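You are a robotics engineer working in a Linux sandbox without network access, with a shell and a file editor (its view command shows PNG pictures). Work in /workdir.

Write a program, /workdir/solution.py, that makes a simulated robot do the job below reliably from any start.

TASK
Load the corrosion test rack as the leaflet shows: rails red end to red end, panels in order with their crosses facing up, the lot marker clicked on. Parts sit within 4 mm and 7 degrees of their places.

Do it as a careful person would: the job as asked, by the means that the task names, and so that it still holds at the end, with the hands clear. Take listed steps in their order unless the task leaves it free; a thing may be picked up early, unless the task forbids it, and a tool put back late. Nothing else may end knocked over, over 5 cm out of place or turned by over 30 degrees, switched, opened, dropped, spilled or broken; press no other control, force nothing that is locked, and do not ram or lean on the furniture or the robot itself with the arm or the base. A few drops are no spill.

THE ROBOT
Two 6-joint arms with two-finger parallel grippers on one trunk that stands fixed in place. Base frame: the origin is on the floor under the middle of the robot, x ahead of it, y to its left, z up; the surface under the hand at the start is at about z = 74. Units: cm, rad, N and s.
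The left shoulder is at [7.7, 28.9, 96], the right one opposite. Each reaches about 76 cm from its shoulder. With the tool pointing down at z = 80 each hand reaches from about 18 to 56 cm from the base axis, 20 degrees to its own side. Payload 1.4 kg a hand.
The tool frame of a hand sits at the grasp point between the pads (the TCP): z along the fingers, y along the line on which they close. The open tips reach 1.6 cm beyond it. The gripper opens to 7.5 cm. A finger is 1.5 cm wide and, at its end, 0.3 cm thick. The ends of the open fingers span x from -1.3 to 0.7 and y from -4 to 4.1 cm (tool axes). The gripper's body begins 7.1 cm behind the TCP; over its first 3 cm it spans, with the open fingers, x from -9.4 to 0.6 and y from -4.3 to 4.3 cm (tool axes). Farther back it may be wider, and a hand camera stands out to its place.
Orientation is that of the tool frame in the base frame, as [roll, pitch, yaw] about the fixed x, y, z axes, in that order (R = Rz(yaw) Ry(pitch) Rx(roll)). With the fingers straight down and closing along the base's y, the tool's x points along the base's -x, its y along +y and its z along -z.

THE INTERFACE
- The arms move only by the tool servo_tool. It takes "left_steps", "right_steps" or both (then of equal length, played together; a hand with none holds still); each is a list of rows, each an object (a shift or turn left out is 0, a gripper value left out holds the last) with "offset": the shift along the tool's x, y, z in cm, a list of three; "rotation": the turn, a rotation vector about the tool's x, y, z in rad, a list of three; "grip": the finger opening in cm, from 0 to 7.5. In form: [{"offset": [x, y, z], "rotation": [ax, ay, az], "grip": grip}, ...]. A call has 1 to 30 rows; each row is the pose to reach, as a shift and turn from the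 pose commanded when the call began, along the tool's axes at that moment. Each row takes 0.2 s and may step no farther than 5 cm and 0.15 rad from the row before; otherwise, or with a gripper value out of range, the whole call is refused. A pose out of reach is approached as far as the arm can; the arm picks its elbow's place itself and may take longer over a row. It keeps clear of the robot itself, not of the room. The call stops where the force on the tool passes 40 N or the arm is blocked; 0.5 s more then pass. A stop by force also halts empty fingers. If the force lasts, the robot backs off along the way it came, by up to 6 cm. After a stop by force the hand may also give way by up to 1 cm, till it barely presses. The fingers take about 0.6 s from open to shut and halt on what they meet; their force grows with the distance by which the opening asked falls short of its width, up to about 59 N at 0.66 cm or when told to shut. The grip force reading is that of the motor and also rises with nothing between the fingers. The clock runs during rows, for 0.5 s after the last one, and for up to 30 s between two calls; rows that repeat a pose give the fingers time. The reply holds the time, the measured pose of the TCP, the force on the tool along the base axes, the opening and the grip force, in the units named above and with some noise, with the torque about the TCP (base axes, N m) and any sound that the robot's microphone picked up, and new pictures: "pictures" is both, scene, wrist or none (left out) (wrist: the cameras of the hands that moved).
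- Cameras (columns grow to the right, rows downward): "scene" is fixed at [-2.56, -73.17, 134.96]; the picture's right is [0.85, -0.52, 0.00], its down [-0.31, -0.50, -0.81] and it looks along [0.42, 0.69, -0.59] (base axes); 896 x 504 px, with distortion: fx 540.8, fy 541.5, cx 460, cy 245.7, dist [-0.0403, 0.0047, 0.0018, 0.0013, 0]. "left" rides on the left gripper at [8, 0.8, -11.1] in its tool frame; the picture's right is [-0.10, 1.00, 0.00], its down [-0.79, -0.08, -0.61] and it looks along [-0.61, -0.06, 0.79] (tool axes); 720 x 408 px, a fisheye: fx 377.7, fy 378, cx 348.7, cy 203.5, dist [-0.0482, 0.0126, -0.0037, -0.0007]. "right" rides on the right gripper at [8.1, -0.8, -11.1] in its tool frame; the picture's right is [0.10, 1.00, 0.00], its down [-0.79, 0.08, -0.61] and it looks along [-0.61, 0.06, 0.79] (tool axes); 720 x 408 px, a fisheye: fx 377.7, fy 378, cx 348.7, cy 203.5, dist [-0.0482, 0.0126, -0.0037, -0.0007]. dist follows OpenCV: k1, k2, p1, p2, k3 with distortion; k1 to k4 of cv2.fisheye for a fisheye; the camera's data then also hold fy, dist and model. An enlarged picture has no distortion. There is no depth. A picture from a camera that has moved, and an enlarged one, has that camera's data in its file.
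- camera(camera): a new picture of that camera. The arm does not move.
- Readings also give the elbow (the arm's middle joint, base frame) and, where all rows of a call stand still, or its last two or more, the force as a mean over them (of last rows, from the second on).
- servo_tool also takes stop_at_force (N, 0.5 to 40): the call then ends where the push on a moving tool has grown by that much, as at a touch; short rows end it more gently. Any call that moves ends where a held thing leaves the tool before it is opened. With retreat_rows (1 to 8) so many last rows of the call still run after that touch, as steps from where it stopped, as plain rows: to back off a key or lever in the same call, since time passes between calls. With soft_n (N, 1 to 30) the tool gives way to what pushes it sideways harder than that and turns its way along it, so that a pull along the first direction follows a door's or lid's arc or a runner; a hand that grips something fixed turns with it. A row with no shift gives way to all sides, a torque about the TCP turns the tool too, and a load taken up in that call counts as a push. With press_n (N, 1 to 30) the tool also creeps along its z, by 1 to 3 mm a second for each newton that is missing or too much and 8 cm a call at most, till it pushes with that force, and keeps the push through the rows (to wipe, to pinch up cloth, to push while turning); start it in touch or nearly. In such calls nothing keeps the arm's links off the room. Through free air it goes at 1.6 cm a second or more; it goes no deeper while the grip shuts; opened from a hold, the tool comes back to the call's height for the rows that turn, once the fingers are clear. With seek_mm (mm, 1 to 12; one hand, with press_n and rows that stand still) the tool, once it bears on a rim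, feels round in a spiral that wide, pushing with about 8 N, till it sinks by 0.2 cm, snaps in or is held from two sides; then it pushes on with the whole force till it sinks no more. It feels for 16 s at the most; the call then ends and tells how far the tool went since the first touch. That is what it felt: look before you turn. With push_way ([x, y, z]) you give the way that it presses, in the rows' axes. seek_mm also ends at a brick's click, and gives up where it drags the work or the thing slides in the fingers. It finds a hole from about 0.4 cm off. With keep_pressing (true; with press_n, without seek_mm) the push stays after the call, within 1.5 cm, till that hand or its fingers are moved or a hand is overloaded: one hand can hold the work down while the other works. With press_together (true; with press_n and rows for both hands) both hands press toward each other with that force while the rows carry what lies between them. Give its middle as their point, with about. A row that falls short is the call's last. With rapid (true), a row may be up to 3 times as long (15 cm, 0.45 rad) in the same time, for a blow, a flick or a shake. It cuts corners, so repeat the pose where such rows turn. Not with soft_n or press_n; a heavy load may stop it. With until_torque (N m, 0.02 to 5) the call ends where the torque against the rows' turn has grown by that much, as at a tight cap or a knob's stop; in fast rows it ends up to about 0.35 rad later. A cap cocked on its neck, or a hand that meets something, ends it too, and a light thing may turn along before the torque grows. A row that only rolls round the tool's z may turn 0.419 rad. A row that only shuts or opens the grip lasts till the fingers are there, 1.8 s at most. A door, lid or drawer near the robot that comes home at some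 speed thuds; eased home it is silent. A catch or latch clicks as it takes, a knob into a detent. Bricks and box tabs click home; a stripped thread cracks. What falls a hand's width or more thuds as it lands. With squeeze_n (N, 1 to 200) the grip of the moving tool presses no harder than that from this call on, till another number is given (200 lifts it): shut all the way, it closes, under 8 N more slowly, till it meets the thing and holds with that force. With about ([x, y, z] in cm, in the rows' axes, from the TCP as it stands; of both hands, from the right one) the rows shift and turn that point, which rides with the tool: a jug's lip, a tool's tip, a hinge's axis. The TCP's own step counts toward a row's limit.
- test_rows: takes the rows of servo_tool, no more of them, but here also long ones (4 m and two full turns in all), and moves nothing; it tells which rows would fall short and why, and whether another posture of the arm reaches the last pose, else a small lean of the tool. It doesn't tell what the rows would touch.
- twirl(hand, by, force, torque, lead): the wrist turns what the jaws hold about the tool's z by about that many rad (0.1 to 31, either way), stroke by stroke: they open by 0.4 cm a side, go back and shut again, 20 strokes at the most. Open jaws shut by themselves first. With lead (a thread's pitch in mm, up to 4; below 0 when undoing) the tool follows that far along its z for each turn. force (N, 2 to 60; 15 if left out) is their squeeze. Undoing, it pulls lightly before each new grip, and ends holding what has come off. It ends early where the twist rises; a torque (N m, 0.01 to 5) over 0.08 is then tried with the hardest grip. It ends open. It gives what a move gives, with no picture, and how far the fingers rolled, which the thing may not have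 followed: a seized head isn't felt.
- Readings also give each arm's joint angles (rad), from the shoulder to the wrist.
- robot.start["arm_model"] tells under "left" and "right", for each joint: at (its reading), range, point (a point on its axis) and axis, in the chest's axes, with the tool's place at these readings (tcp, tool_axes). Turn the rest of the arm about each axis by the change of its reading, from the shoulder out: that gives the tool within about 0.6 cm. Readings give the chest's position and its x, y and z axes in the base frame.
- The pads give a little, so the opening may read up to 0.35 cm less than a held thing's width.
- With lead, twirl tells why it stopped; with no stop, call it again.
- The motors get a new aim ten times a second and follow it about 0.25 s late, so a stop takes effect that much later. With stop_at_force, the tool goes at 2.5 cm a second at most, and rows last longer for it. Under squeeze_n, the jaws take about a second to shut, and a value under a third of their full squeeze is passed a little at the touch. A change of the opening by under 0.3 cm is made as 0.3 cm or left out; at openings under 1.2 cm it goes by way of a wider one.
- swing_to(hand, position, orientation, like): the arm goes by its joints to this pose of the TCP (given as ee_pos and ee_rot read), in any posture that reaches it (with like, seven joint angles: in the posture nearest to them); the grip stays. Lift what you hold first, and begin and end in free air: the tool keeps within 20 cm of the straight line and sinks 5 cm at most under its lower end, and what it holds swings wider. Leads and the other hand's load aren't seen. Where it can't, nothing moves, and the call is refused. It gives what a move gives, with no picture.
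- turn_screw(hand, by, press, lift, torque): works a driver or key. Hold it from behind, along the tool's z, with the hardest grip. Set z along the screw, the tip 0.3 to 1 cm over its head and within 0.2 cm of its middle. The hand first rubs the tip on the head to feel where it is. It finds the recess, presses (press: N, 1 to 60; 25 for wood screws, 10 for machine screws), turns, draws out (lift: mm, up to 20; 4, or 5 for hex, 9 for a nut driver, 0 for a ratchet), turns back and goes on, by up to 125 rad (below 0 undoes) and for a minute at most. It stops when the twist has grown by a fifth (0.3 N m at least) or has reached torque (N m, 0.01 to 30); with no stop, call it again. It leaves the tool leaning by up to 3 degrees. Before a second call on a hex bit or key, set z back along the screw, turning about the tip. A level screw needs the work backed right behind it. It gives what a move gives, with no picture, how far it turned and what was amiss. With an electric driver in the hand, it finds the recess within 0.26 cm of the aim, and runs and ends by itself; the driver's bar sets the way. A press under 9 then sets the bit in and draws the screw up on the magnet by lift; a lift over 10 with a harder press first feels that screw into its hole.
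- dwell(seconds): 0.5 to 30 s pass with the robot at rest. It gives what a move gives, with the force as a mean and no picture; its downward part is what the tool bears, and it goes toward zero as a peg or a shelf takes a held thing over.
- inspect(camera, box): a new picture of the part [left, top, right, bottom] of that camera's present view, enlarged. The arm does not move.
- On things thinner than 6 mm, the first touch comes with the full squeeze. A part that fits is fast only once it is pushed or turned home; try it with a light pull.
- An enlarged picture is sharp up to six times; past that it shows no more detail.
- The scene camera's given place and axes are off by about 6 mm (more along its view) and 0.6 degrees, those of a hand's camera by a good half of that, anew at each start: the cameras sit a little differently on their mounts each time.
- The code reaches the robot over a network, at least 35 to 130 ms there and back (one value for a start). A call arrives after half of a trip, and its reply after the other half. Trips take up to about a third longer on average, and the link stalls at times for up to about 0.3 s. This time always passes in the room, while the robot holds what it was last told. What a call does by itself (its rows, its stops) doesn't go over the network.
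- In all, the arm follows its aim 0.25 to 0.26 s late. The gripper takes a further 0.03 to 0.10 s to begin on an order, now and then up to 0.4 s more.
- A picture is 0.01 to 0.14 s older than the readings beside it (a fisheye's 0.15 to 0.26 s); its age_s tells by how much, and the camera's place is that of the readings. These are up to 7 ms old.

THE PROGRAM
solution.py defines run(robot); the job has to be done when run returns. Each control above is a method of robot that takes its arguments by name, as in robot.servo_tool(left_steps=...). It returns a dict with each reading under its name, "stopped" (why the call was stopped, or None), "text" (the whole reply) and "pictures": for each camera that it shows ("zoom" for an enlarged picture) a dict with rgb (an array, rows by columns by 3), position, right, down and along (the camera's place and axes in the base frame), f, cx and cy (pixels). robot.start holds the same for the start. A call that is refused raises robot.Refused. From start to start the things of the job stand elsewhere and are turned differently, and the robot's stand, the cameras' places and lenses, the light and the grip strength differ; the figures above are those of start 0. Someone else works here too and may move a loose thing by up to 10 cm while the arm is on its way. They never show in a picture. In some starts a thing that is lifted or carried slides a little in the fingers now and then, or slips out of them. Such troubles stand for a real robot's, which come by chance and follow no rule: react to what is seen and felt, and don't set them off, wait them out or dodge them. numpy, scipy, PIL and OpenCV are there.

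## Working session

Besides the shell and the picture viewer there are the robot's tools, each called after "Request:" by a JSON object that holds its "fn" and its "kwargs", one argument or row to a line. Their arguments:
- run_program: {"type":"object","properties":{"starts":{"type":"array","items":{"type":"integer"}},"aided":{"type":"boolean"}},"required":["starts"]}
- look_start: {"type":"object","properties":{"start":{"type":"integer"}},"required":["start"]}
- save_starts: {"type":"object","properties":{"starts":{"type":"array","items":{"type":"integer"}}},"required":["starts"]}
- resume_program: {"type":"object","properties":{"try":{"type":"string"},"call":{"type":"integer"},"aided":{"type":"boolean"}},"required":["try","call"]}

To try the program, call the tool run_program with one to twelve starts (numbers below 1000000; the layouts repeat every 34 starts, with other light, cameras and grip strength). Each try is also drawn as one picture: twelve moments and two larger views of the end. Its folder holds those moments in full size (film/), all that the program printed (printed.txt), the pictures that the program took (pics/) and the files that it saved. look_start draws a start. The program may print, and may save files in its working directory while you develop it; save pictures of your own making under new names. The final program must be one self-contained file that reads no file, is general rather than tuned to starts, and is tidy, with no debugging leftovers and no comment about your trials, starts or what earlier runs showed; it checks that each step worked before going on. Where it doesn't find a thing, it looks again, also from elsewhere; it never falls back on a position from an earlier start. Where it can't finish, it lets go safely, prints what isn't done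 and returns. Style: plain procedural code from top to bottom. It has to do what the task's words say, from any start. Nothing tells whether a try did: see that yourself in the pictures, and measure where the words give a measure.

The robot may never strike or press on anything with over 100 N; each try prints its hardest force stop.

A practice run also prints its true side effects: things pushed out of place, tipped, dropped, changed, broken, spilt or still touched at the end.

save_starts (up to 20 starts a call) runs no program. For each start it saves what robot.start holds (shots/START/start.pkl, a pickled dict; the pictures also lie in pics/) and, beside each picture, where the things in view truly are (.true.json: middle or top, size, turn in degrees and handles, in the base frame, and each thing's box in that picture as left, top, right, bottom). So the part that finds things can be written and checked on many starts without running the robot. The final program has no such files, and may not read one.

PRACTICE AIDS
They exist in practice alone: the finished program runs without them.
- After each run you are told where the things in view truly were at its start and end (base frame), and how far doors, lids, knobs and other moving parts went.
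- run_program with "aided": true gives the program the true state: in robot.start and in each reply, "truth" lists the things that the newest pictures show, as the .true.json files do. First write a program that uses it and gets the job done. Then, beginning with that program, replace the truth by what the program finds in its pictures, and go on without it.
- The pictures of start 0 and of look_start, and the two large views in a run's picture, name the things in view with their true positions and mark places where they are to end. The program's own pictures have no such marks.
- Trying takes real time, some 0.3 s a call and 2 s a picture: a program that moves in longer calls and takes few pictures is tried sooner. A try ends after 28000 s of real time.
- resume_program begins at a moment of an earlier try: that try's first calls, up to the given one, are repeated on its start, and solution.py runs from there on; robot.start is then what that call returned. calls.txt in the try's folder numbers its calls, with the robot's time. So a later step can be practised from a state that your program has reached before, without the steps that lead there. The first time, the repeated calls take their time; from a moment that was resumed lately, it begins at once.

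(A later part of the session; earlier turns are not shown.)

Request:
{"fn": "run_program", "kwargs": {
  "starts": [350,351,352,353,354,355,356,357]
}}

```text
start 350: the program ran to its end; ended at 689 s after 451 calls; force stops 0; side effects: none; picture: runs/049_start350/film.png
truly, at the start (base frame, cm): panel rack base middle [42.3, -15.0, 77.4], turned -89.0 degrees; slotted rail middle [32.8, -15.2, 76.7], turned -89.0 degrees; slotted rail middle [51.8, -14.8, 76.7], turned 91.0 degrees; zinc plated test panel middle [43.8, -42.0, 78.9], turned -179.0 degrees; copper plated test panel middle [50.0, 4.2, 78.9], turned 1.0 degrees; black oxide test panel middle [50.7, -33.8, 78.9], turned -179.0 degrees; blue painted test panel middle [42.8, 12.0, 78.9], turned -179.0 degrees; yellow painted test panel middle [36.7, -34.1, 78.9], turned 1.0 degrees; green painted test panel middle [36.0, 3.9, 78.9], turned -179.0 degrees; lot marker middle [31.1, -47.5, 76.1], turned 3.0 degrees; corrosion test kit board middle [40.3, -15.0, 75.3], turned -89.0 degrees; yellow banana plug middle [50.2, 37.0, 74.6], turned -90.0 degrees; yellow banana plug middle [50.2, 33.0, 74.6], turned -90.0 degrees; red banana plug middle [50.2, 28.5, 74.6], turned -90.0 degrees; red banana plug middle [50.2, 24.5, 74.6], turned -90.0 degrees; leaflet middle [69.2, -9.8, 87.3], turned -89.0 degrees
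truly, at the end (base frame, cm): panel rack base middle [42.4, -15.1, 77.4], turned -89.0 degrees; slotted rail middle [40.9, -15.1, 78.2], turned -89.0 degrees; slotted rail middle [43.9, -15.1, 78.2], turned -89.0 degrees; zinc plated test panel middle [42.3, -6.9, 81.5], turned -89.0 degrees; copper plated test panel middle [42.3, -9.8, 81.5], turned -89.0 degrees; black oxide test panel middle [42.4, -12.7, 81.5], turned -89.0 degrees; blue painted test panel middle [42.4, -15.6, 81.5], turned -89.0 degrees; yellow painted test panel middle [42.5, -18.5, 81.5], turned -89.0 degrees; green painted test panel middle [42.5, -21.4, 81.5], turned -89.0 degrees; lot marker middle [42.5, -26.5, 79.9], turned -109.0 degrees; yellow banana plug middle [50.2, 37.0, 74.6], turned -90.0 degrees; yellow banana plug middle [50.2, 33.0, 74.6], turned -90.0 degrees

start 351: the program ran to its end; ended at 571 s after 286 calls; force stops 0; side effects: none; picture: runs/049_start351/film.png
truly, at the start (base frame, cm): panel rack base middle [28.5, -12.3, 77.4], turned -100.0 degrees; slotted rail middle [35.7, -19.3, 76.7], turned -91.0 degrees; slotted rail middle [54.7, -19.5, 76.7], turned 89.0 degrees; zinc plated test panel middle [45.9, -46.4, 78.9], turned 179.0 degrees; copper plated test panel middle [53.4, -0.5, 78.9], turned -1.0 degrees; black oxide test panel middle [52.9, -38.5, 78.9], turned 179.0 degrees; blue painted test panel middle [46.5, 7.6, 78.9], turned 179.0 degrees; yellow painted test panel middle [38.9, -38.3, 78.9], turned -1.0 degrees; green painted test panel middle [39.4, -0.4, 78.9], turned 179.0 degrees; lot marker middle [32.7, -48.7, 76.1], turned -155.0 degrees; red banana plug middle [55.2, 19.5, 74.6], turned -90.0 degrees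; red banana plug middle [55.2, 23.5, 74.6], turned -90.0 degrees; yellow banana plug middle [55.2, 28.0, 74.6], turned -90.0 degrees; yellow banana plug middle [55.2, 32.0, 74.6], turned -90.0 degrees; corrosion test kit board middle [43.2, -19.4, 75.3], turned -91.0 degrees; black banana plug middle [55.2, -57.5, 74.6], turned -90.0 degrees
truly, at the end (base frame, cm): panel rack base middle [26.3, -13.2, 76.9], turned -109.0 degrees; slotted rail middle [35.7, -19.3, 76.7], turned -91.0 degrees; slotted rail middle [27.0, -13.7, 78.3], turned -109.0 degrees; zinc plated test panel middle [45.9, -46.4, 78.9], turned 179.0 degrees; copper plated test panel middle [53.4, -0.5, 78.9], turned -1.0 degrees; black oxide test panel middle [52.9, -38.5, 78.9], turned 179.0 degrees; blue painted test panel middle [46.5, 7.6, 78.9], turned 179.0 degrees; yellow painted test panel middle [38.9, -38.3, 78.9], turned -1.0 degrees; green painted test panel middle [39.4, -0.4, 78.9], turned 179.0 degrees; lot marker middle [32.6, -48.8, 76.1], turned -128.0 degrees; black banana plug middle [55.2, -57.5, 74.6], turned -90.0 degrees; black banana plug middle [55.2, -61.5, 74.6], turned -90.0 degrees; green banana plug middle [55.2, -66.0, 74.6], turned -90.0 degrees
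setback first rail the hand met something above the base
setback first rail the base is not where it was
setback first rail the base lies otherwise than thought
setback first rail the first rail or the base has shifted
setback second rail there is no way to bring the second rail to its place
setback second rail there is no way to bring the second rail to its place
setback second rail there is no way to bring the second rail to its place
setback second rail there is no way to bring the second rail to its place
setback second rail there is no way to bring the second rail to its place
setback second rail there is no way to bring the second rail to its place
setback second rail there is no way to bring the second rail to its place
setback second rail there is no way to bring the second rail to its place
setback second rail there is no way to bring the second rail to its place
setback second rail there is no way to bring the second rail to its place
Stopped: there is no way to bring the second rail to its place. Not done: second rail, zinc, copper, black, blue, yellow, green, marker.

start 352: the program ran to its end; ended at 697 s after 470 calls; force stops 0; side effects: none; picture: runs/049_start352/film.png
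truly, at the start (base frame, cm): panel rack base middle [36.3, -14.2, 77.4], turned -88.0 degrees; slotted rail middle [26.8, -14.5, 76.7], turned -88.0 degrees; slotted rail middle [45.8, -13.8, 76.7], turned 92.0 degrees; zinc plated test panel middle [38.3, -41.1, 78.9], turned -178.0 degrees; copper plated test panel middle [43.6, 5.1, 78.9], turned 2.0 degrees; black oxide test panel middle [45.0, -32.9, 78.9], turned -178.0 degrees; blue painted test panel middle [36.3, 12.8, 78.9], turned -178.0 degrees; yellow painted test panel middle [31.0, -33.4, 78.9], turned 2.0 degrees; green painted test panel middle [29.6, 4.6, 78.9], turned -178.0 degrees; lot marker middle [19.1, -18.5, 76.1], turned 5.0 degrees; corrosion test kit board middle [34.3, -14.3, 75.3], turned -88.0 degrees; red banana plug middle [45.2, 24.5, 74.6], turned -90.0 degrees; red banana plug middle [45.2, 28.5, 74.6], turned -90.0 degrees; leaflet middle [63.3, -14.7, 87.3], turned -89.0 degrees; yellow banana plug middle [45.2, 33.0, 74.6], turned -90.0 degrees; yellow banana plug middle [45.2, 37.0, 74.6], turned -90.0 degrees
truly, at the end (base frame, cm): panel rack base middle [36.4, -14.4, 77.4], turned -87.0 degrees; slotted rail middle [37.9, -14.3, 78.2], turned -88.0 degrees; slotted rail middle [34.9, -14.5, 78.2], turned -88.0 degrees; zinc plated test panel middle [36.2, -6.2, 81.5], turned -88.0 degrees; copper plated test panel middle [36.3, -9.1, 81.5], turned -88.0 degrees; black oxide test panel middle [36.3, -12.0, 81.5], turned -88.0 degrees; blue painted test panel middle [36.5, -14.9, 81.5], turned -88.0 degrees; yellow painted test panel middle [36.6, -17.8, 81.5], turned -88.0 degrees; green painted test panel middle [36.6, -20.7, 81.5], turned -88.0 degrees; lot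 marker middle [36.9, -25.8, 79.9], turned 167.0 degrees; yellow banana plug middle [45.2, 37.0, 74.6], turned -90.0 degrees; yellow banana plug middle [45.2, 33.0, 74.6], turned -90.0 degrees; red banana plug middle [45.2, 28.5, 74.6], turned -90.0 degrees

start 353: the program ran to its end; ended at 747 s after 499 calls; force stops 0; side effects: none; picture: runs/049_start353/film.png
truly, at the start (base frame, cm): panel rack base middle [42.7, -13.0, 77.4], turned -88.0 degrees; slotted rail middle [35.1, -22.1, 76.7], turned 97.0 degrees; slotted rail middle [50.4, -19.2, 76.7], turned 92.0 degrees; zinc plated test panel middle [42.7, -46.5, 78.9], turned -178.0 degrees; copper plated test panel middle [48.4, -0.3, 78.9], turned 2.0 degrees; black oxide test panel middle [49.5, -38.3, 78.9], turned -178.0 degrees; blue painted test panel middle [41.2, 7.5, 78.9], turned -178.0 degrees; yellow painted test panel middle [35.5, -38.7, 78.9], turned 2.0 degrees; green painted test panel middle [34.4, -0.7, 78.9], turned -178.0 degrees; lot marker middle [23.1, -20.0, 76.1], turned 171.0 degrees; corrosion test kit board middle [38.9, -19.6, 75.3], turned -88.0 degrees; yellow banana plug middle [50.2, 32.0, 74.6], turned -90.0 degrees; yellow banana plug middle [50.2, 28.0, 74.6], turned -90.0 degrees; red banana plug middle [50.2, 23.5, 74.6], turned -90.0 degrees; red banana plug middle [50.2, 19.5, 74.6], turned -90.0 degrees
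truly, at the end (base frame, cm): panel rack base middle [42.8, -12.8, 77.4], turned -87.0 degrees; slotted rail middle [41.3, -12.9, 78.2], turned -87.0 degrees; slotted rail middle [44.3, -12.7, 78.2], turned -87.0 degrees; zinc plated test panel middle [42.4, -4.6, 81.5], turned -87.0 degrees; copper plated test panel middle [42.6, -7.5, 81.5], turned -87.0 degrees; black oxide test panel middle [42.7, -10.4, 81.5], turned -87.0 degrees; blue painted test panel middle [42.9, -13.3, 81.5], turned -87.0 degrees; yellow painted test panel middle [42.9, -16.2, 81.5], turned -87.0 degrees; green painted test panel middle [43.2, -19.1, 81.5], turned -87.0 degrees; lot marker middle [43.4, -24.2, 79.9], turned -128.0 degrees

start 354: the program ran to its end; ended at 816 s after 535 calls; force stops 0; side effects: none; picture: runs/049_start354/film.png
truly, at the start (base frame, cm): panel rack base middle [46.5, -14.0, 77.4], turned -90.0 degrees; slotted rail middle [37.0, -14.0, 76.7], turned -90.0 degrees; slotted rail middle [56.0, -14.0, 76.7], turned 90.0 degrees; zinc plated test panel middle [47.5, -41.0, 78.9], turned 180.0 degrees; copper plated test panel middle [54.5, 5.0, 78.9], turned 0.0 degrees; black oxide test panel middle [54.5, -33.0, 78.9], turned 180.0 degrees; blue painted test panel middle [47.5, 13.0, 78.9], turned 180.0 degrees; yellow painted test panel middle [40.5, -33.0, 78.9], turned 0.0 degrees; green painted test panel middle [40.5, 5.0, 78.9], turned 180.0 degrees; lot marker middle [37.8, -44.7, 76.1], turned -10.0 degrees; corrosion test kit board middle [44.5, -14.0, 75.3], turned -90.0 degrees; red banana plug middle [55.2, 24.5, 74.6], turned -90.0 degrees; red banana plug middle [55.2, 28.5, 74.6], turned -90.0 degrees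; yellow banana plug middle [55.2, 33.0, 74.6], turned -90.0 degrees; yellow banana plug middle [55.2, 37.0, 74.6], turned -90.0 degrees
truly, at the end (base frame, cm): panel rack base middle [46.7, -13.8, 77.4], turned -89.0 degrees; slotted rail middle [48.2, -13.8, 78.2], turned -89.0 degrees; slotted rail middle [45.2, -13.8, 78.2], turned -89.0 degrees; zinc plated test panel middle [46.7, -5.6, 81.5], turned -89.0 degrees; copper plated test panel middle [46.7, -8.5, 81.5], turned -89.0 degrees; black oxide test panel middle [46.7, -11.4, 81.5], turned -89.0 degrees; blue painted test panel middle [46.8, -14.3, 81.5], turned -89.0 degrees; yellow painted test panel middle [46.8, -17.2, 81.5], turned -89.0 degrees; green painted test panel middle [46.9, -20.1, 81.5], turned -89.0 degrees; lot marker middle [46.8, -25.2, 79.9], turned -125.0 degrees; black banana plug middle [55.2, -56.5, 74.6], turned -90.0 degrees; black banana plug middle [55.2, -52.5, 74.6], turned -90.0 degrees; green banana plug middle [55.2, -61.0, 74.6], turned -90.0 degrees; green banana plug middle [55.2, -65.0, 74.6], turned -90.0 degrees
setback first rail the fingers missed the first rail

start 355: the program ran to its end; ended at 542 s after 239 calls; force stops 0; side effects: none; picture: runs/049_start355/film.png
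truly, at the start (base frame, cm): panel rack base middle [47.1, -22.8, 77.4], turned -90.0 degrees; slotted rail middle [35.0, -19.8, 76.7], turned 96.0 degrees; slotted rail middle [61.0, -23.2, 76.7], turned 87.0 degrees; zinc plated test panel middle [48.0, -49.8, 78.9], turned 180.0 degrees; copper plated test panel middle [55.1, -3.8, 78.9], turned 0.0 degrees; black oxide test panel middle [55.0, -41.8, 78.9], turned 180.0 degrees; blue painted test panel middle [48.2, 4.2, 78.9], turned 180.0 degrees; yellow painted test panel middle [41.0, -41.8, 78.9], turned 0.0 degrees; green painted test panel middle [41.1, -3.8, 78.9], turned 180.0 degrees; lot marker middle [39.0, -55.0, 76.1], turned 59.0 degrees; corrosion test kit board middle [45.1, -22.8, 75.3], turned -90.0 degrees; red banana plug middle [55.2, 14.5, 74.6], turned -90.0 degrees; red banana plug middle [55.2, 18.5, 74.6], turned -90.0 degrees; yellow banana plug middle [55.2, 23.0, 74.6], turned -90.0 degrees; yellow banana plug middle [55.2, 27.0, 74.6], turned -90.0 degrees
truly, at the end (base frame, cm): panel rack base middle [47.0, -22.8, 77.4], turned -90.0 degrees; slotted rail middle [34.9, -19.8, 76.7], turned 96.0 degrees; slotted rail middle [64.2, -25.7, 74.4], turned 84.0 degrees; zinc plated test panel middle [47.9, -49.8, 78.9], turned 180.0 degrees; copper plated test panel middle [55.1, -3.8, 78.9], turned 0.0 degrees; black oxide test panel middle [54.9, -41.8, 78.9], turned 180.0 degrees; blue painted test panel middle [48.1, 4.2, 78.9], turned 180.0 degrees; yellow painted test panel middle [40.9, -41.8, 78.9], turned 0.0 degrees; green painted test panel middle [41.1, -3.8, 78.9], turned 180.0 degrees; lot marker middle [39.1, -54.9, 76.1], turned 15.0 degrees
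setback first rail the first rail is not where it was
setback first rail there is no way to bring the first rail to its place
setback first rail there is no way to bring the first rail to its place
setback first rail there is no way to bring the first rail to its place
setback first rail the first rail is not where it was
setback first rail there is no way to bring the first rail to its place
setback first rail there is no way to bring the first rail to its place
setback first rail there is no way to bring the first rail to its place
setback first rail there is no way to bring the first rail to its place
setback first rail there is no way to bring the first rail to its place
Stopped: there is no way to bring the first rail to its place. Not done: first rail, second rail, zinc, copper, black, blue, yellow, green, marker.

start 356: the program ran to its end; ended at 754 s after 471 calls; force stops 0; side effects: none; picture: runs/049_start356/film.png
truly, at the start (base frame, cm): panel rack base middle [46.4, -17.4, 77.4], turned -99.0 degrees; slotted rail middle [37.2, -13.4, 76.7], turned -93.0 degrees; slotted rail middle [56.2, -14.4, 76.7], turned 87.0 degrees; zinc plated test panel middle [46.3, -40.9, 78.9], turned 177.0 degrees; copper plated test panel middle [55.7, 4.6, 78.9], turned -3.0 degrees; black oxide test panel middle [53.7, -33.3, 78.9], turned 177.0 degrees; blue painted test panel middle [49.1, 13.0, 78.9], turned 177.0 degrees; yellow painted test panel middle [39.7, -32.6, 78.9], turned -3.0 degrees; green painted test panel middle [41.7, 5.4, 78.9], turned 177.0 degrees; lot marker middle [32.4, -47.7, 76.1], turned 2.0 degrees; corrosion test kit board middle [44.7, -13.8, 75.3], turned -93.0 degrees; red banana plug middle [55.2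, 24.5, 74.6], turned -90.0 degrees; red banana plug middle [55.2, 28.5, 74.6], turned -90.0 degrees; yellow banana plug middle [55.2, 33.0, 74.6], turned -90.0 degrees; yellow banana plug middle [55.2, 37.0, 74.6], turned -90.0 degrees
truly, at the end (base frame, cm): panel rack base middle [46.5, -17.3, 77.4], turned -98.0 degrees; slotted rail middle [48.0, -17.6, 78.2], turned -98.0 degrees; slotted rail middle [45.0, -17.1, 78.2], turned -98.0 degrees; zinc plated test panel middle [47.8, -9.2, 81.5], turned -98.0 degrees; copper plated test panel middle [47.3, -12.1, 81.5], turned -98.0 degrees; black oxide test panel middle [46.9, -15.0, 81.5], turned -98.0 degrees; blue painted test panel middle [46.5, -17.8, 81.5], turned -98.0 degrees; yellow painted test panel middle [46.0, -20.7, 81.5], turned -98.0 degrees; green painted test panel middle [45.7, -23.6, 81.5], turned -98.0 degrees; lot marker middle [44.8, -28.6, 79.9], turned -133.0 degrees

start 357: the program ran to its end; ended at 750 s after 471 calls; force stops 0; side effects: none; picture: runs/049_start357/film.png
truly, at the start (base frame, cm): panel rack base middle [37.1, -9.3, 77.4], turned -89.0 degrees; slotted rail middle [23.2, -12.3, 76.7], turned 84.0 degrees; slotted rail middle [49.5, -13.4, 76.7], turned 99.0 degrees; zinc plated test panel middle [38.8, -36.3, 78.9], turned -179.0 degrees; copper plated test panel middle [44.7, 9.9, 78.9], turned 1.0 degrees; black oxide test panel middle [45.6, -28.1, 78.9], turned -179.0 degrees; blue painted test panel middle [37.5, 17.7, 78.9], turned -179.0 degrees; yellow painted test panel middle [31.6, -28.4, 78.9], turned 1.0 degrees; green painted test panel middle [30.7, 9.6, 78.9], turned -179.0 degrees; lot marker middle [29.3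, -44.4, 76.1], turned -10.0 degrees; corrosion test kit board middle [35.1, -9.3, 75.3], turned -89.0 degrees; red banana plug middle [45.2, 29.5, 74.6], turned -90.0 degrees; red banana plug middle [45.2, 33.5, 74.6], turned -90.0 degrees; yellow banana plug middle [45.2, 38.0, 74.6], turned -90.0 degrees; leaflet middle [65.7, -1.3, 87.3], turned -92.0 degrees; yellow banana plug middle [45.2, 42.0, 74.6], turned -90.0 degrees
truly, at the end (base frame, cm): panel rack base middle [37.2, -9.4, 77.4], turned -89.0 degrees; slotted rail middle [38.7, -9.4, 78.2], turned -89.0 degrees; slotted rail middle [35.7, -9.5, 78.2], turned -89.0 degrees; zinc plated test panel middle [37.1, -1.2, 81.5], turned -89.0 degrees; copper plated test panel middle [37.1, -4.1, 81.5], turned -89.0 degrees; black oxide test panel middle [37.2, -7.0, 81.5], turned -89.0 degrees; blue painted test panel middle [37.2, -9.9, 81.5], turned -89.0 degrees; yellow painted test panel middle [37.3, -12.8, 81.5], turned -89.0 degrees; green painted test panel middle [37.3, -15.7, 81.5], turned -89.0 degrees; lot marker middle [37.4, -20.8, 79.9], turned 61.0 degrees; yellow banana plug middle [45.2, 42.0, 74.6], turned -90.0 degrees; yellow banana plug middle [45.2, 38.0, 74.6], turned -90.0 degrees
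setback first rail the marker is not where it was
```

```bash
cd /workdir && awk '$1+0>20' runs/049_start351/log.txt | sed 's/ cpu.*//' | tr -s ' ' | grep -v "marks\|holder\|locate\|zoom scene\|guess [^b]\|THING [^b]" | cut -c1-170 | head -90
```

```text
 20.2 servo right 10 F [-2.3 1.6 -1. ] op 7.51 lag [ 0.05 0.03 0.08 -0.06 0.1 0.39]
 20.2 snap 1 look scene
 20.2 guess base [ 28.45 -13.27 77.32] [0. 0. 1.] edges 0.81 colours 0.96
 20.2 guess base [ 28.83 -13.66 76.12] [-0. -0. 1.] edges 0.35 colours 0.98
 20.2 guess base [ 28.33 -13.38 76.11] [ 0. -0. 1.] edges 0.27 colours 0.9
 20.2 match marker edges 0.7 0.7 96.0 colours 1.0 117 [ 0.01 -0.01 0. -0. -0. -0.04]
 20.2 THING board [ 45.44 -19.67 75.6 ] [ 0. 0. -0.91] False 0.0
 20.2 THING black [ 52.9 -38.79 78.95] [ 0. 0. 179.11] True [ 6. 0. -4. 0.]
 20.2 THING blue [46.63 7.32 78.95] [ 0. 0. 179.11] True [ 8. 0. -3.98 0. ]
 20.2 THING base [ 28.45 -13.27 77.32] [ -0.08 -0.07 -100.16] False 0.0
 20.2 STEP base pick right 0.38 6.55 [ 0. 0. -1. 0. 0. 2.01]
 48.4 grip right 7.5 op 7.51 F [ 0.2 1. -0.3]
 53.5 servo right 21 F [0. 0.2 1.7] op 7.51 lag [-0.07 -0.11 0.17 0.17 0.08 -0.22]
 53.5 snap 6 look right
 53.5 match base edges 0.81 0.82 377.0 colours 1.0 79 [ 0.02 0.01 0. 0.02 -0.01 0.18]
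 56.1 servo right 6 F [-2.4 -3. 1.4] op 7.51 lag [-0.19 -0.28 0.04 -0.44 0.44 0.18]
 56.1 snap 7 look right
 56.1 match base edges 0.44 0.56 339.0 colours 0.99 74 [-0.17 0.19 -0.03 1.11 -5.96 0.07]
 58.2 servo right 3 F [3. 2.2 5. ] op 7.51 lag [-0.45 -0.13 0.12 -0.38 1.16 -0.16]
 59.6 servo right 3 F [-0.8 -1.1 6.2] op 7.51 lag [-0.81 -0.13 0.06 -0.12 2.02 -0.37]
 59.6 SETBACK the hand met something above the base
 62.1 servo right 7 F [-0.6 -0.5 -1.3] op 7.51 lag [ 0.17 0.13 -0.02 0.2 -0.3 -0.02]
 62.1 STEP base pick right 0.48 6.55 [ 0. 0. -1. 0. 0. 2.01]
 63.3 grip right 7.5 op 7.51 F [ 1.2 -0.4 -0.6]
 64.6 servo right 2 F [ 2.4 0.6 -1.3] op 7.51 lag [ 0.09 0.08 -0. 0.01 0.02 -0.1 ]
 64.6 snap 8 look right
 64.6 match base edges 0.19 0.33 347.0 colours 0.95 75 [-1.18 -0.04 0.01 -0.36 -0.1 -7.35]
 64.6 match base edges 0.11 0.11 669.0 colours 0.83 98 [-0.44 -0.04 -0.02 -0.01 -0.03 -0.6 ]
 64.6 SETBACK the base is not where it was
 67.0 grip left 7.5 op 7.51 F [ 0. -0.3 -0.1]
 72.2 servo right 21 F [-2.2 2.8 -1.4] op 7.51 lag [-0.12 0.14 -0.34 -0.06 -0.07 0. ]
 73.2 grip right 7.5 op 7.51 F [-2.6 2.6 -1.5]
 73.2 snap 10 look scene
 73.2 search ['base'] [ 28.07 -13.11 78.2 ]
 78.1 servo right 17 F [0.4 1. 0.7] op 7.51 lag [ 0.11 0.14 0.07 0.44 -0.35 -0.02]
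 78.1 snap 12 look right
 78.1 match base edges 0.21 0.24 2044.0 colours 0.88 313 [-0.35 -0.29 -0.01 0. -0.03 0.23]
 78.1 guess base [ 26.25 -13.12 77.25] [-0.04 0.1 0.99] edges 0.25 colours 0.83
 78.1 guess base [ 25.38 -13.14 77.27] [0. 0. 1.] edges 0.24 colours 0.87
 78.1 guess base [ 26.24 -13.48 76.68] [-0.15 0.47 0.87] edges 0.76 colours 0.92
 78.1 guess base [ 25.79 -13.69 77.29] [ 0. -0. 1.] edges 0.25 colours 0.86
 78.1 guess base [ 26.24 -13.48 76.68] [-0.15 0.47 0.87] edges 0.75 colours 0.92
 78.1 guess base [ 26.54 -13.77 76.25] [-0.14 0.47 0.87] edges 0.58 colours 0.91
 78.1 guess base [ 26.24 -13.48 76.68] [-0.15 0.47 0.87] edges 0.76 colours 0.92
 78.1 search ['base'] [ 28.07 -13.11 78.2 ]
 86.0 servo right 12 F [ 2.4 3.2 -0.5] op 7.51 lag [ 0.03 0.03 -0.04 0.3 -0.06 0.17]
 86.0 snap 13 look right
 86.0 match base edges 0.19 0.23 2548.0 colours 0.85 399 [-0.39 -0.26 -0.01 -0. -0.03 -0.24]
 86.0 guess base [ 26.25 -13.29 77.22] [-0.03 0.1 0.99] edges 0.24 colours 0.88
 86.0 guess base [ 26.24 -13.48 76.67] [-0.15 0.47 0.87] edges 0.75 colours 0.96
 86.0 guess base [ 25.83 -13.13 77.17] [-0.18 0.41 0.89] edges 0.39 colours 0.93
 86.0 guess base [ 26.21 -13.46 76.71] [-0.15 0.46 0.87] edges 0.74 colours 0.93
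 86.0 guess base [ 26.24 -13.48 76.67] [-0.15 0.47 0.87] edges 0.76 colours 0.96
 86.0 guess base [ 26.19 -13.75 77.29] [-0. 0. 1.] edges 0.23 colours 0.94
 86.0 guess base [ 26.24 -13.48 76.67] [-0.15 0.47 0.87] edges 0.75 colours 0.96
 86.0 search ['base'] [ 28.07 -13.11 78.2 ]
 95.5 servo right 21 F [1.5 1.1 0.8] op 7.51 lag [ 0. -0.04 0.11 -0.11 -0.21 -0.31]
 95.5 snap 14 look right
 95.5 match base edges 0.2 0.25 2926.0 colours 0.88 481 [-0.47 -0.25 -0.01 -0.07 -0.01 -1.08]
 95.5 guess base [ 26.08 -13.27 77.24] [-0.03 0.1 0.99] edges 0.23 colours 0.89
 95.5 guess base [ 25.21 -13.27 77.29] [0. 0. 1.] edges 0.24 colours 0.91
 95.5 guess base [ 26.24 -13.48 76.68] [-0.15 0.48 0.86] edges 0.76 colours 0.98
 95.5 guess base [ 25.75 -13.7 77.28] [-0. -0. 1.] edges 0.25 colours 0.86
 95.5 guess base [ 26.24 -13.48 76.68] [-0.15 0.48 0.86] edges 0.76 colours 0.98
 95.5 guess base [ 26.24 -13.48 76.68] [-0.15 0.48 0.86] edges 0.76 colours 0.98
 95.5 guess base [ 26.24 -13.48 76.69] [-0.15 0.48 0.86] edges 0.75 colours 0.98
 95.5 guess base [ 26.24 -13.48 76.68] [-0.15 0.48 0.86] edges 0.76 colours 0.98
 95.5 search ['base'] [ 27.2 -19.38 78.2 ]
 102.9 servo right 6 F [ 0.7 -1.2 0.6] op 7.51 lag [ 0.04 0.16 0.03 0.45 -0.07 0.07]
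 102.9 snap 16 look right
 102.9 match base edges 0.21 0.25 2060.0 colours 0.87 306 [-0.51 -0.25 -0.01 -0.01 -0.01 -0.66]
 102.9 guess base [ 26.27 -13.12 77.23] [-0.04 0.1 0.99] edges 0.25 colours 0.83
 102.9 guess base [ 25.94 -13.08 77.29] [0. 0. 1.] edges 0.24 colours 0.86
 102.9 guess base [ 26.79 -13.91 75.98] [-0.14 0.5 0.85] edges 0.51 colours 0.91
 102.9 guess base [ 26.18 -13.46 76.74] [-0.15 0.48 0.87] edges 0.74 colours 0.92
 102.9 search ['base'] [ 43.2 -19.63 78.2 ]
 112.3 servo right 23 F [-7.8 1.9 -0.1] op 7.51 lag [ 0.01 -0.1 -0.08 -0.18 -0.24 -0.04]
 112.3 snap 18 look right
 112.3 match base edges 0.2 0.26 1452.0 colours 0.8 233 [-0.05 -0.11 -0. -0.03 -0.01 1.05]
 112.3 guess base [ 27.35 -12.75 77.25] [-0.04 0.1 0.99] edges 0.19 colours 0.81
 112.3 guess base [ 27.13 -14.29 75.48] [-0.11 0.43 0.9 ] edges 0.53 colours 0.93
 112.3 guess base [ 26.21 -13.48 76.69] [-0.15 0.47 0.87] edges 0.75 colours 0.94
 112.3 guess base [ 26.49 -13.75 76.3 ] [-0.12 0.47 0.87] edges 0.63 colours 0.96
 112.3 guess base [ 26.21 -13.47 76.7 ] [-0.15 0.47 0.87] edges 0.75 colours 0.94
 112.3 search ['base'] [43.55 2.36 78.2 ]
 120.1 servo right 15 F [ 1.6 -1.7 -0.5] op 7.51 lag [-0.04 -0.09 -0.17 0.19 -0.39 -0.45]
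 126.0 servo left 25 F [-3.8 3.8 -0.8] op 7.51 lag [-0.05 0.03 0.08 -0.22 -0. 0.03]
 126.0 snap 20 look left
 126.0 match base edges 0.21 0.26 1539.0 colours 0.85 261 [-0.37 -0.28 -0. 0.04 -0.03 0.39]
 126.0 guess base [ 26.17 -13.4 76.77] [-0.16 0.45 0.88] edges 0.69 colours 0.92
```

```bash
cd /workdir && awk '$1+0>18' runs/049_start355/log.txt | sed 's/ cpu.*//' | tr -s ' ' | grep -v "marks\|holder\|locate\|zoom scene\|guess \|THING [^fs]" | cut -c1-200 | head -75
```

```text
 22.8 servo right 20 F [-1.3 -2.1 1.2] op 7.45 lag [ 0.24 0.03 -0.01 0.08 -0. -0. ]
 22.8 snap 1 look scene
 22.8 THING first rail [ 61.27 -22.81 77.01] [ 0.01 0. 87.44] False 0.0
 22.8 THING second rail [ 35.17 -19.54 76.98] [-0.04 0.04 95.63] False 0.0
 22.8 STEP first rail pick right 2.1 0.8 [ 0.26 0. -0.97 5.83 0. 2.64]
 48.4 grip right 2.6 op 2.65 F [-0.4 1.1 -0.2]
 55.0 servo right 28 F [-6.3 4. -1.3] op 2.65 lag [ 0.19 -0.13 0.04 -0.47 -0.12 0.12]
 58.3 servo right 13 F [ 7.4 0.1 -0.9] op 2.65 lag [-0.19 0.06 -0.24 0.04 0.08 0.44]
 58.3 snap 5 look right
 58.3 match first rail edges 0.73 0.74 235.0 colours 0.89 28 [-0.03 -0.06 0.01 -0.01 -0. -0.02]
 60.6 servo right 5 F [ 1.7 -0.2 0.9] op 2.65 lag [ 0.04 0.12 0.14 -0.1 -0.08 0.04]
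 60.6 snap 6 look right
 60.6 match first rail edges 0.7 0.74 202.0 colours 0.87 23 [-0.02 0. 0.01 0.01 -0.01 -0.08]
 62.2 servo right 2 F [ 0.3 -0.2 2.5] op 2.65 lag [-0.05 0.06 0.21 -0.02 -0.01 0.1 ]
 63.5 servo right 3 F [-3. -0.1 1.6] op 2.65 lag [-0.01 0.08 0.1 -0.03 0.04 0.11]
 64.9 servo right 3 F [-7. 0.8 1.3] op 2.65 lag [-0.03 0.02 0.06 -0.22 -0.08 0.01]
 66.3 servo right 3 F [ 0.8 -0.3 1.1] op 2.65 lag [ 0. 0. 0.08 -0.24 0.02 0.09]
 67.7 servo right 3 F [-6.8 0.1 0.7] op 2.65 lag [ 0.06 -0.04 0. -0.25 -0.1 0.1 ]
 67.7 snap 7 look right
 67.7 match first rail edges 0.61 0.65 178.0 colours 0.47 19 [-0.01 0.01 0.01 0.02 -0. -0.06]
 67.7 closing first rail [0. 0.17 0.02 5.57 0.24 1.64]
 70.0 grip right 0 op 0.74 F [ 6.9 -0.1 0.3]
 72.4 servo right 10 F [0.4 0.4 1. ] op 0.0 lag [ 0.17 0. -1.39 -0. -0.23 -0.01] TEXT stopped in row 9 (right hand): the held thing left the tool; the commanded pose is now the measured one
 72.4 SETBACK the first rail is not where it was
 73.4 grip left 7.5 op 7.49 F [0.6 1.5 0. ]
 80.0 servo right 28 F [ 1.1 -3.5 0.8] op 0.0 lag [ 0. 0.02 -0.18 0.05 -0.33 0.09]
 83.7 servo right 15 F [ 2.8 3.2 -1.6] op 0.0 lag [ 0.05 -0.14 -0.27 -0.25 -0.06 0.02]
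 85.1 grip right 7.5 op 7.49 F [-1.2 -0.7 1. ]
 85.1 snap 8 look scene
 85.1 search ['first rail'] [ 60.69 -22.8 78.2 ]
 92.2 servo right 28 F [-8.4 2.1 -3.2] op 7.49 lag [ 0.21 0.04 -0.12 0.3 -0.49 -0.09]
 95.4 servo right 12 F [-4.1 -2.3 0. ] op 7.49 lag [-0.15 0.07 0.02 0.43 0.02 -0.24]
 95.4 snap 10 look right
 95.4 tumbled [0.7, 0.72, 0.66]
 95.4 STEP press first rail right 5 1.37
 116.1 grip right 0 op 0.0 F [-3.2 -0.6 0.5]
 120.6 servo right 18 F [-0.3 0.3 1.2] op 0.0 lag [ 0.06 -0.04 0.08 -0.24 -0.15 0.11]
 120.6 snap 11 look right
 120.6 match first rail edges 0.89 0.9 320.0 colours 0.96 134 [-0. -0.01 0. 0.01 0. 0.02]
 123.1 servo right 7 F [0.3 0.5 1.3] op 0.0 lag [ 0.13 -0. -0.01 -0.18 -0.16 -0.05]
 123.1 snap 12 look right
 123.1 match first rail edges 0.82 0.82 139.0 colours 1.0 34 [-0.01 -0.01 0. -0. -0. 0.08]
 124.7 servo right 2 F [ 1.6 -0.2 2. ] op 0.0 lag [ 0.2 0.02 0.08 -0.11 -0.85 -0.03]
 126.0 servo right 3 F [5.4 0.4 1.5] op 0.0 lag [ 0.9 0.12 0.47 0.24 -2.19 0.07]
 127.3 servo right 2 F [-2.6 -0.9 3.7] op 0.0 lag [ 1.08 0.13 0.77 0.24 -2.66 0.03]
 128.5 servo right 2 F [0.9 1. 3.2] op 0.0 lag [ 0.75 0.06 0.49 0.12 -1.93 -0.07]
 129.6 servo right 2 F [-6.8 -1.1 9.6] op 0.0 lag [ 0.72 0.14 0.86 0.16 -1.74 0.05]
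 136.0 servo right 28 F [2.2 5.7 6.5] op 0.0 lag [ 0.6 2.09 0.89 5.33 -1.76 2.24]
 137.0 servo right 1 F [-4.3 5.9 8.1] op 0.0 lag [ 0.62 1.95 0.9 5.14 -1.69 2.21]
 137.0 dragged [ 0.63 -7.8 0. ] [ 1.32 -6.33 -1.55] [-4.3 5.9 8.1]
 138.8 servo right 5 F [ 5.1 -0.7 -0.6] op 0.0 lag [-0.16 0.01 -0.37 -0.02 0.41 0.07]
 140.1 servo right 3 F [ 5.2 0.5 -2.6] op 0.0 lag [-0.06 0.08 -0.36 0.01 0.3 0.07]
 140.1 SETBACK there is no way to bring the first rail to its place
 141.1 grip left 7.5 op 7.49 F [-0.3 -0.2 -0.2]
 147.7 servo right 28 F [ 2.7 -8.3 1.1] op 0.0 lag [ 0.08 -0.08 -0.19 0.18 0.37 0.37]
 151.5 servo right 15 F [ 1.9 2.7 -1.6] op 0.0 lag [-0.07 -0.13 0.18 -0.36 0.41 0.01]
 152.9 grip right 7.5 op 7.49 F [-0.6 -0.5 0.7]
 152.9 snap 13 look scene
 152.9 search ['first rail'] [ 64.33 -28.95 78.2 ]
 160.0 servo right 28 F [1.5 0.2 0.3] op 7.49 lag [0.16 0.08 0.05 0.08 0. 0.14]
 162.5 servo right 9 F [-5.2 -0.2 -0.4] op 7.49 lag [ 0.1 -0.07 0.03 0.32 0.21 -0.29]
 162.5 snap 15 look right
 162.5 tumbled [0.8, 0.8, 0.77]
 162.5 STEP press first rail right 5 1.38
 175.1 grip right 0 op 0.0 F [-3.7 1.2 -0.6]
 179.2 servo right 16 F [-1.7 -0.3 0.5] op 0.0 lag [-0.11 0.16 0.01 0.07 0.32 0.34]
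 179.2 snap 16 look right
 179.2 match first rail edges 0.9 0.91 264.0 colours 1.0 33 [-0.01 0. 0. 0. -0.02 0.07]
 181.5 servo right 6 F [-0.4 0.1 1.3] op 0.0 lag [-0.05 0.15 0.14 0.17 0.28 0.22]
 181.5 snap 17 look right
 181.5 match first rail edges 0.84 0.84 100.0 colours 1.0 33 [-0.02 0. -0. 0. -0. -0.01]
 183.1 servo right 2 F [ 1.2 -1.1 2.4] op 0.0 lag [ 0.19 0.09 0.15 0.28 -0.47 0.2 ]
 184.4 servo right 3 F [2.9 0.3 1.6] op 0.0 lag [ 0.68 0.05 0.4 -0.03 -1.76 -0.12]
 185.6 servo right 2 F [-2.4 0.2 2.3] op 0.0 lag [ 0.54 -0.04 0.33 -0.08 -1.21 -0.19]
 186.8 servo right 2 F [ 0.7 -1. 2.9] op 0.0 lag [ 0.59 -0.1 0.36 -0.15 -1.43 -0.24]
```

```bash
cd /workdir && ./sm 049 351:6 351:7 351:8 351:12 355:10 355:15
```

```text
(no output)
```

View /workdir/my/m.png

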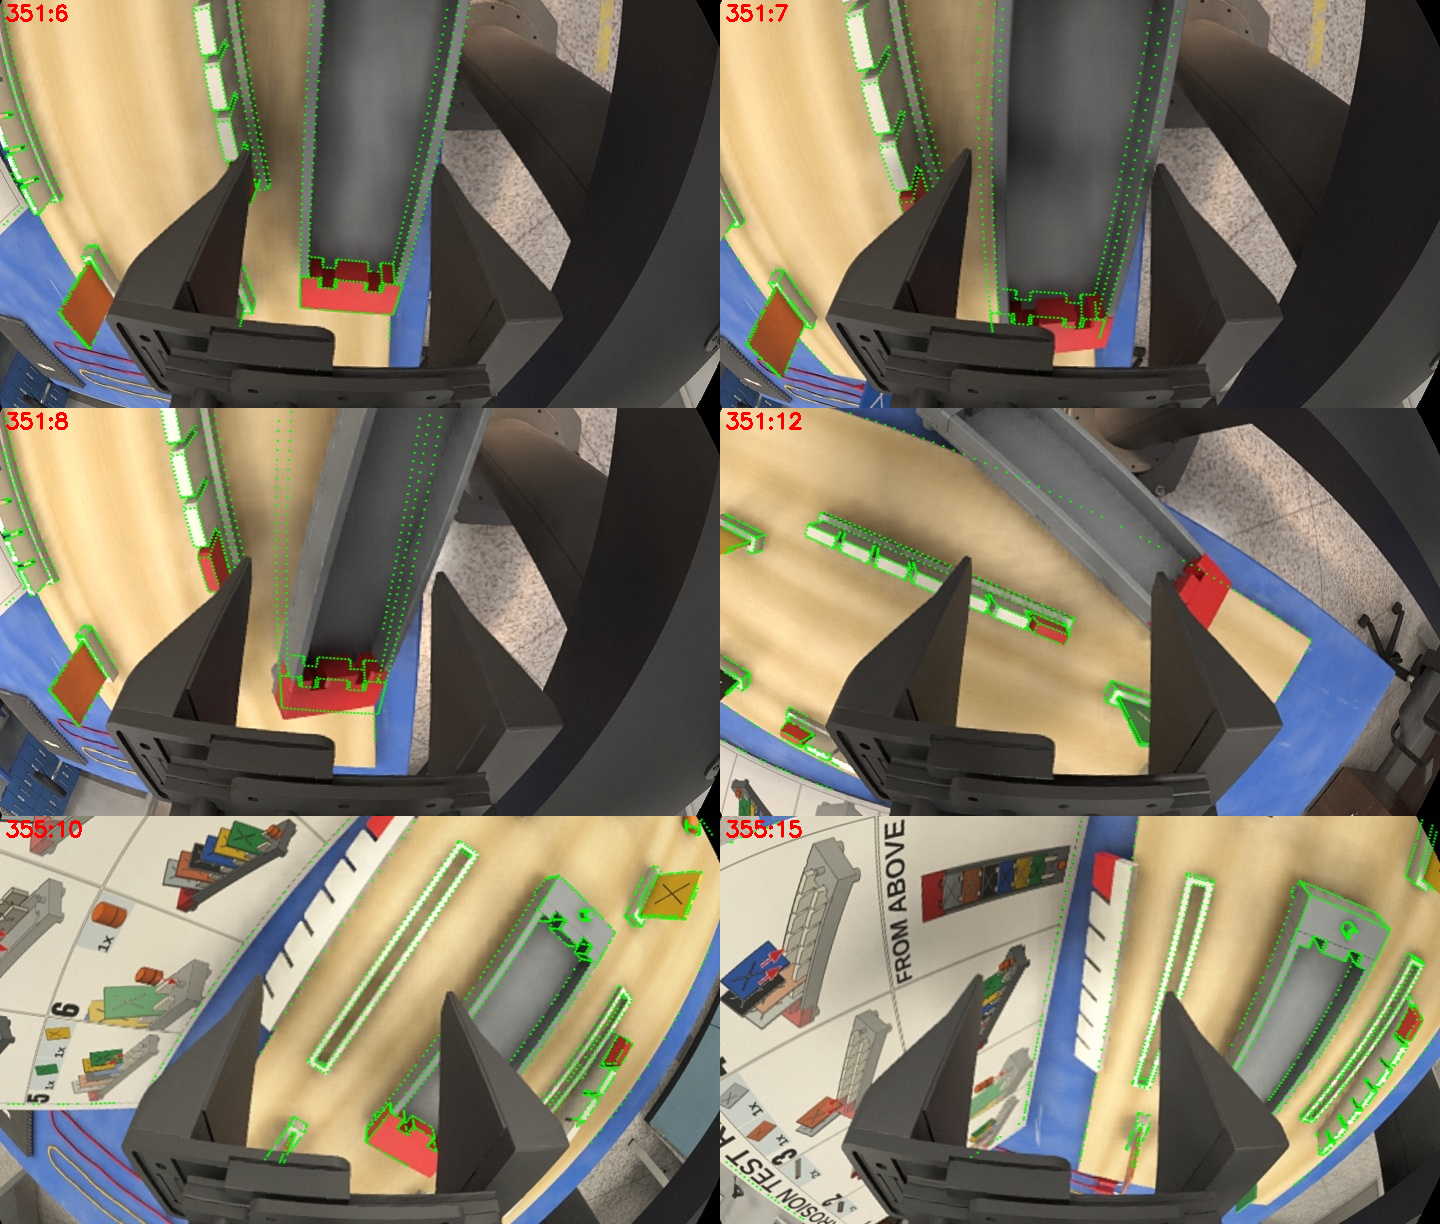

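```bash
cd /workdir && awk '$1+0>126' runs/049_start351/log.txt | sed 's/ cpu.*//' | tr -s ' ' | grep  "STEP\|SETB\|search\|match base\|inserted\|seat ch\|TEXT\|closing" | cut -c1-140 | head -34; echo; grep "STEP\|SETB\|dragged\|TEXT\|THING lea\|THING boa" runs/049_start355/log.txt | tr -s ' ' | cut -c1-130 | head -34; cat dev/t10.py | head -40; cat dev/drop.py
```

```text
 134.6 match base edges 0.24 0.26 1398.0 colours 0.83 213 [-0.31 -0.21 -0.01 -0.01 -0.02 0.27]
 134.6 STEP base pick right 2.02 6.55 [ 0.5 0. -0.87 -4.35 0. 1.91]
 149.0 match base edges 0.4 0.52 333.0 colours 0.97 60 [ 0.01 -1.04 -0.18 -4.66 1.23 -4.42]
 149.0 SETBACK the base lies otherwise than thought
 152.2 STEP first rail pick right 2.22 0.8 [ 0. 0. -1. -2.68 0. 2.66]
 172.6 closing first rail [ 0.12 -0.01 0.11 0.11 -0.29 -0.15]
 177.4 STEP first rail place right 1.82 None 
 186.3 match base edges 0.42 0.5 176.0 colours 0.94 35 [ 0.03 -0.2 -0.03 -1.87 0.09 -1.2 ]
 188.2 match base edges 0.58 0.61 435.0 colours 0.98 91 [-0.04 -0.01 -0.01 -0. -0.03 -0.19]
 192.8 match base edges 0.48 0.51 156.0 colours 0.94 35 [ 0.01 -0.02 -0. -0.02 0. 0.06]
 192.8 match base edges 0.47 0.69 348.0 colours 0.93 68 [-0.04 0.7 0.02 2.77 -1.78 2.23]
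 197.2 match base edges 0.41 0.49 158.0 colours 0.94 34 [ 0.06 -0.68 -0.06 -2.37 0.97 -1.93]
 200.7 match base edges 0.45 0.5 156.0 colours 0.92 37 [ 0.01 -0.01 -0. -0.02 0.01 -0.07]
 200.7 match base edges 0.48 0.7 346.0 colours 0.92 65 [ 0.01 0.67 0.01 2.48 -1.29 2.11]
 205.0 match base edges 0.41 0.57 157.0 colours 1.0 34 [ 0.47 -0.43 -0.12 -2.99 -1.43 -0.59]
 205.0 SETBACK the first rail or the base has shifted
 207.9 STEP first rail rest right 4.46 None 
 224.0 STEP first rail pick left 1.72 0.8 [ 0.5 0. -0.87 -8.83 0. 2.56]
 252.4 closing first rail [ 0.06 -0.06 -0.03 -0.02 -0.09 0.21]
 257.1 STEP first rail rest left 4.38 None 
 274.8 STEP first rail pick left 2.26 0.8 [ 0.71 0. -0.71 -6.08 0. 2.45]
 288.2 closing first rail [ 0.04 -0.04 -0.03 -0.16 0.18 -0.02]
 293.5 STEP first rail place left 1.27 None 
 299.2 match base edges 0.34 0.61 361.0 colours 1.0 60 [ 0.45 0.33 -0.34 3.31 -1.03 1.3 ]
 307.2 match base edges 0.67 0.67 787.0 colours 0.99 116 [-0.04 -0.02 -0.01 -0.1 0.2 -0.24]
 317.9 match base edges 0.7 0.77 358.0 colours 0.98 60 [-0.05 -0.08 -0.11 0.27 1.08 0.25]
 321.5 match base edges 0.74 0.76 347.0 colours 1.0 59 [ 0. -0.01 -0.01 -0.02 0. 0.08]
 333.3 match base edges 0.69 0.73 362.0 colours 0.97 38 [-0.05 -0.06 -0.05 -0.15 0.1 0.19]
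 333.3 inserted [-0.24 -0. 0.09] [ 0.21 -0.54 -0.21]
 339.1 match base edges 0.68 0.69 1168.0 colours 0.98 117 [-0.02 -0.01 -0.03 0.05 -0.09 -0.27]
 339.1 seat check first rail True [-0.01 0.01 -0.02] 0.36 spread 0.1 2
 339.1 SETBACK there is no way to bring the second rail to its place
 363.3 search ['second rail'] [ 35.7 -19.57 78.2 ]
 368.2 SETBACK there is no way to bring the second rail to its place

 22.8 THING board [ 47.52 -22.57 75.6 ] [ 0. 0. -0.01] False 0.0
 22.8 THING leaflet [ 75.87 -18.19 81.01] [ 0.04 0.05 -7.18] False 0.0
 22.8 STEP first rail pick right 2.1 0.8 [ 0.26 0. -0.97 5.83 0. 2.64]
 72.4 servo right 10 F [0.4 0.4 1. ] op 0.0 lag [ 0.17 0. -1.39 -0. -0.23 -0.01] TEXT stopped in row 9 (right hand): the held thin
 72.4 SETBACK the first rail is not where it was
 95.4 STEP press first rail right 5 1.37
 137.0 dragged [ 0.63 -7.8 0. ] [ 1.32 -6.33 -1.55] [-4.3 5.9 8.1]
 140.1 SETBACK there is no way to bring the first rail to its place
 162.5 STEP press first rail right 5 1.38
 192.3 dragged [ 0.34 -4.5 -0. ] [ 0.91 -2.5 -1.74] [-5.2 6.3 10. ]
 195.7 SETBACK there is no way to bring the first rail to its place
 218.0 STEP press first rail right 5 1.48
 244.2 dragged [ 0.45 -3.04 0. ] [ 0.82 -1.31 -1.7 ] [0. 6. 9.1]
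 247.4 SETBACK there is no way to bring the first rail to its place
 268.6 STEP press first rail right 5 1.37
 288.3 SETBACK the first rail is not where it was
 313.5 STEP press first rail right 5 1.59
 333.6 dragged [-0.22 2.08 0. ] [ 0.58 2.07 -0.22] [-4.9 -3.3 5.7]
 336.7 SETBACK there is no way to bring the first rail to its place
 360.0 STEP press first rail right 5 1.71
 380.9 dragged [-0.33 -2.05 0. ] [ 0.63 -1.73 -0.25] [4.6 2.8 4.3]
 384.1 SETBACK there is no way to bring the first rail to its place
 408.2 STEP press first rail right 5 1.59
 431.4 dragged [-0.41 -1.93 0. ] [ 0.49 -1.55 -0.17] [5.5 2.6 5.1]
 434.5 SETBACK there is no way to bring the first rail to its place
 457.2 STEP press first rail right 5 2.25
 482.1 dragged [-1.13 -2.93 0. ] [-0.1 -2.73 -0.17] [9.3 1.2 1.8]
 485.3 SETBACK there is no way to bring the first rail to its place
 507.1 STEP press first rail right 5 1.57
 528.0 dragged [-1.17 1.37 0. ] [-0.15 0.98 -0.11] [ 9.3 -1. 1.7]
 531.1 SETBACK there is no way to bring the first rail to its place
 542.1 THING board [ 47.52 -22.57 75.6 ] [ 0. 0. -0.01] False 0.0
 542.1 THING leaflet [ 75.87 -18.19 81.01] [ 0.04 0.05 -7.18] False 0.0
exec(open('/workdir/dev/lib.py').read())
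def desc(st,name):
    t=''
    if 'grasp' in st:
        g=st['grasp'];t='%s%d'%({.3:'f',.8:'f',5:'e',3:'t',1.8:'',6.55:'',2.6:'E'}[st['width']],round(np.degrees(np.arccos(-g[2,2]))))
        if 'lean' in st and st['lean'][1,2]:t+='~%d'%abs(np.degrees(st['lean'][1,2]))
    return {'pick':st['hand'][0].upper(),'place':'','rest':'_','hand over':'>'}[st['do']]+t
for s in map(int,sys.argv[1:]):
    t0=time.time();st=pickle.load(open(f'shots/{s}/start.pkl','rb'));setup(st);STATE['setbacks']=0
    for n,t in load_truth(s).items():THINGS[n]=new_thing(n,t['pose'])
    THINGS['marker']['pose']=frame(THINGS['marker']['pose'][:3,3],RANDOM.uniform(0,6.3)*Z)@frame(turn=np.pi/2*Y)
    out=[]
    for name in ('base',)*(not base_is_steady())+RAILS+PANELS+('marker',):
        th=THINGS[name];txt='';goals=steady_poses() if name=='base' else THINGS['base']['pose']@seats_of(name)
        for k in range(8):
            p=plan(name,goals)
            if p is None:txt+='!!!';th.update(pose=goals[0],hand=None,seated=True);break
            txt+=desc(p,name)
            if k==0:c=p['cost']
            if p['do']=='pick':th.update(hand=p['hand'],hold=inv(p['grasp']),width=p['width']);ARMS[p['hand']]['opening']=p['width']
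            elif p['do']=='hand over':th.update(hand=OTHER[p['hand']],hold=inv(p['grasp']),width=p['width']);ARMS[th['hand']]['opening']=p['width']
            else:
                if name=='base':txt+='base%.1f'%apart(th['pose'],p['goal'])[0]
                th.update(hand=None,pose=p['goal'],seated=p['do']=='place' and name!='base')
                if p['do']=='place':break
        out.append(txt)
    print(s,*out,'%.0fs'%(time.time()-t0),flush=True)
_follow = follow
_DR = dict(done=set(), gone=0, rng=None, at=None)
def follow(hand, path, share=0.1, **options):
    load = load_of(hand)
    if _DR['rng'] is None: _DR['rng'] = np.random.default_rng(int(abs(STATE['robot'].start['left_joint angles'][0]) * 1e3) + int(STATE['robot'].start['pictures']['scene']['rgb'].sum() % 1000) if STATE['robot'].start.get('pictures') else 1)
    if load and load != 'base' and load not in _DR['done'] and load in DROPS:
        if _DR['at'] is None: _DR['at'], _DR['gone'] = 2.5 + 16 * _DR['rng'].uniform() ** 1.7, 0
        here = ARMS[hand]['order']
        for k, pose in enumerate(path):
            _DR['gone'] += apart(here, pose)[0]; here = pose
            if _DR['gone'] > _DR['at']:
                rows = rows_for(hand, np.array(path[:k + 1] if k < 28 else path[:28]))
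                for r in rows[-1:]: r['grip'] = min(7.5, THINGS[load]['width'] + 0.35)
                note(STATE['robot'].servo_tool(**{hand + '_steps': rows + rows[-1:] * 2}))
                ARMS[hand]['order'] = ARMS[hand]['read']
                set_grip(hand, THINGS[load]['width'] + 1.5, 4); set_grip(hand, 0, 4)
                log('DROP', load, _DR['at']); print('DROP', load, round(_DR['at'], 1))
                _DR['done'].add(load); _DR['at'] = None
                if is_empty(hand, THINGS[load]['width']): lose(load)
                raise Stuck('still held')
    return _follow(hand, path, share, **options)
DROPS = set(ORDER)
_SKIP = set()
_missing, _is_done, _load_rack = missing, is_done, load_rack
def missing(): return [n for n in _missing() if n not in _SKIP]
def is_done(name): return name in _SKIP or _is_done(name)
def check_rack(): pass
MAX_SETBACKS = 5
def in_the_way(name, goals):
    loose = [o for o in ORDER if o != name and o in THINGS and o not in _SKIP and not is_seated(o) and o not in STATE['put aside']]
    for other in sorted(loose, key=lambda other: apart(THINGS[other]['pose'], THINGS[name]['pose'])[0])[:2]:
        thing = THINGS.pop(other); step = plan(name, goals); THINGS[other] = thing
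        if step: STATE['put aside'].append(other); return other
def load_rack():
    while True:
        try: return _load_rack()
        except Stuck as r:
            name = next((n for n in ORDER if not is_done(n)), None)
            print('FAILED', name, r); log('FAILED', name)
            if name in RAILS or name in ('marker', None): raise
            _SKIP.add(name); withdraw()
```

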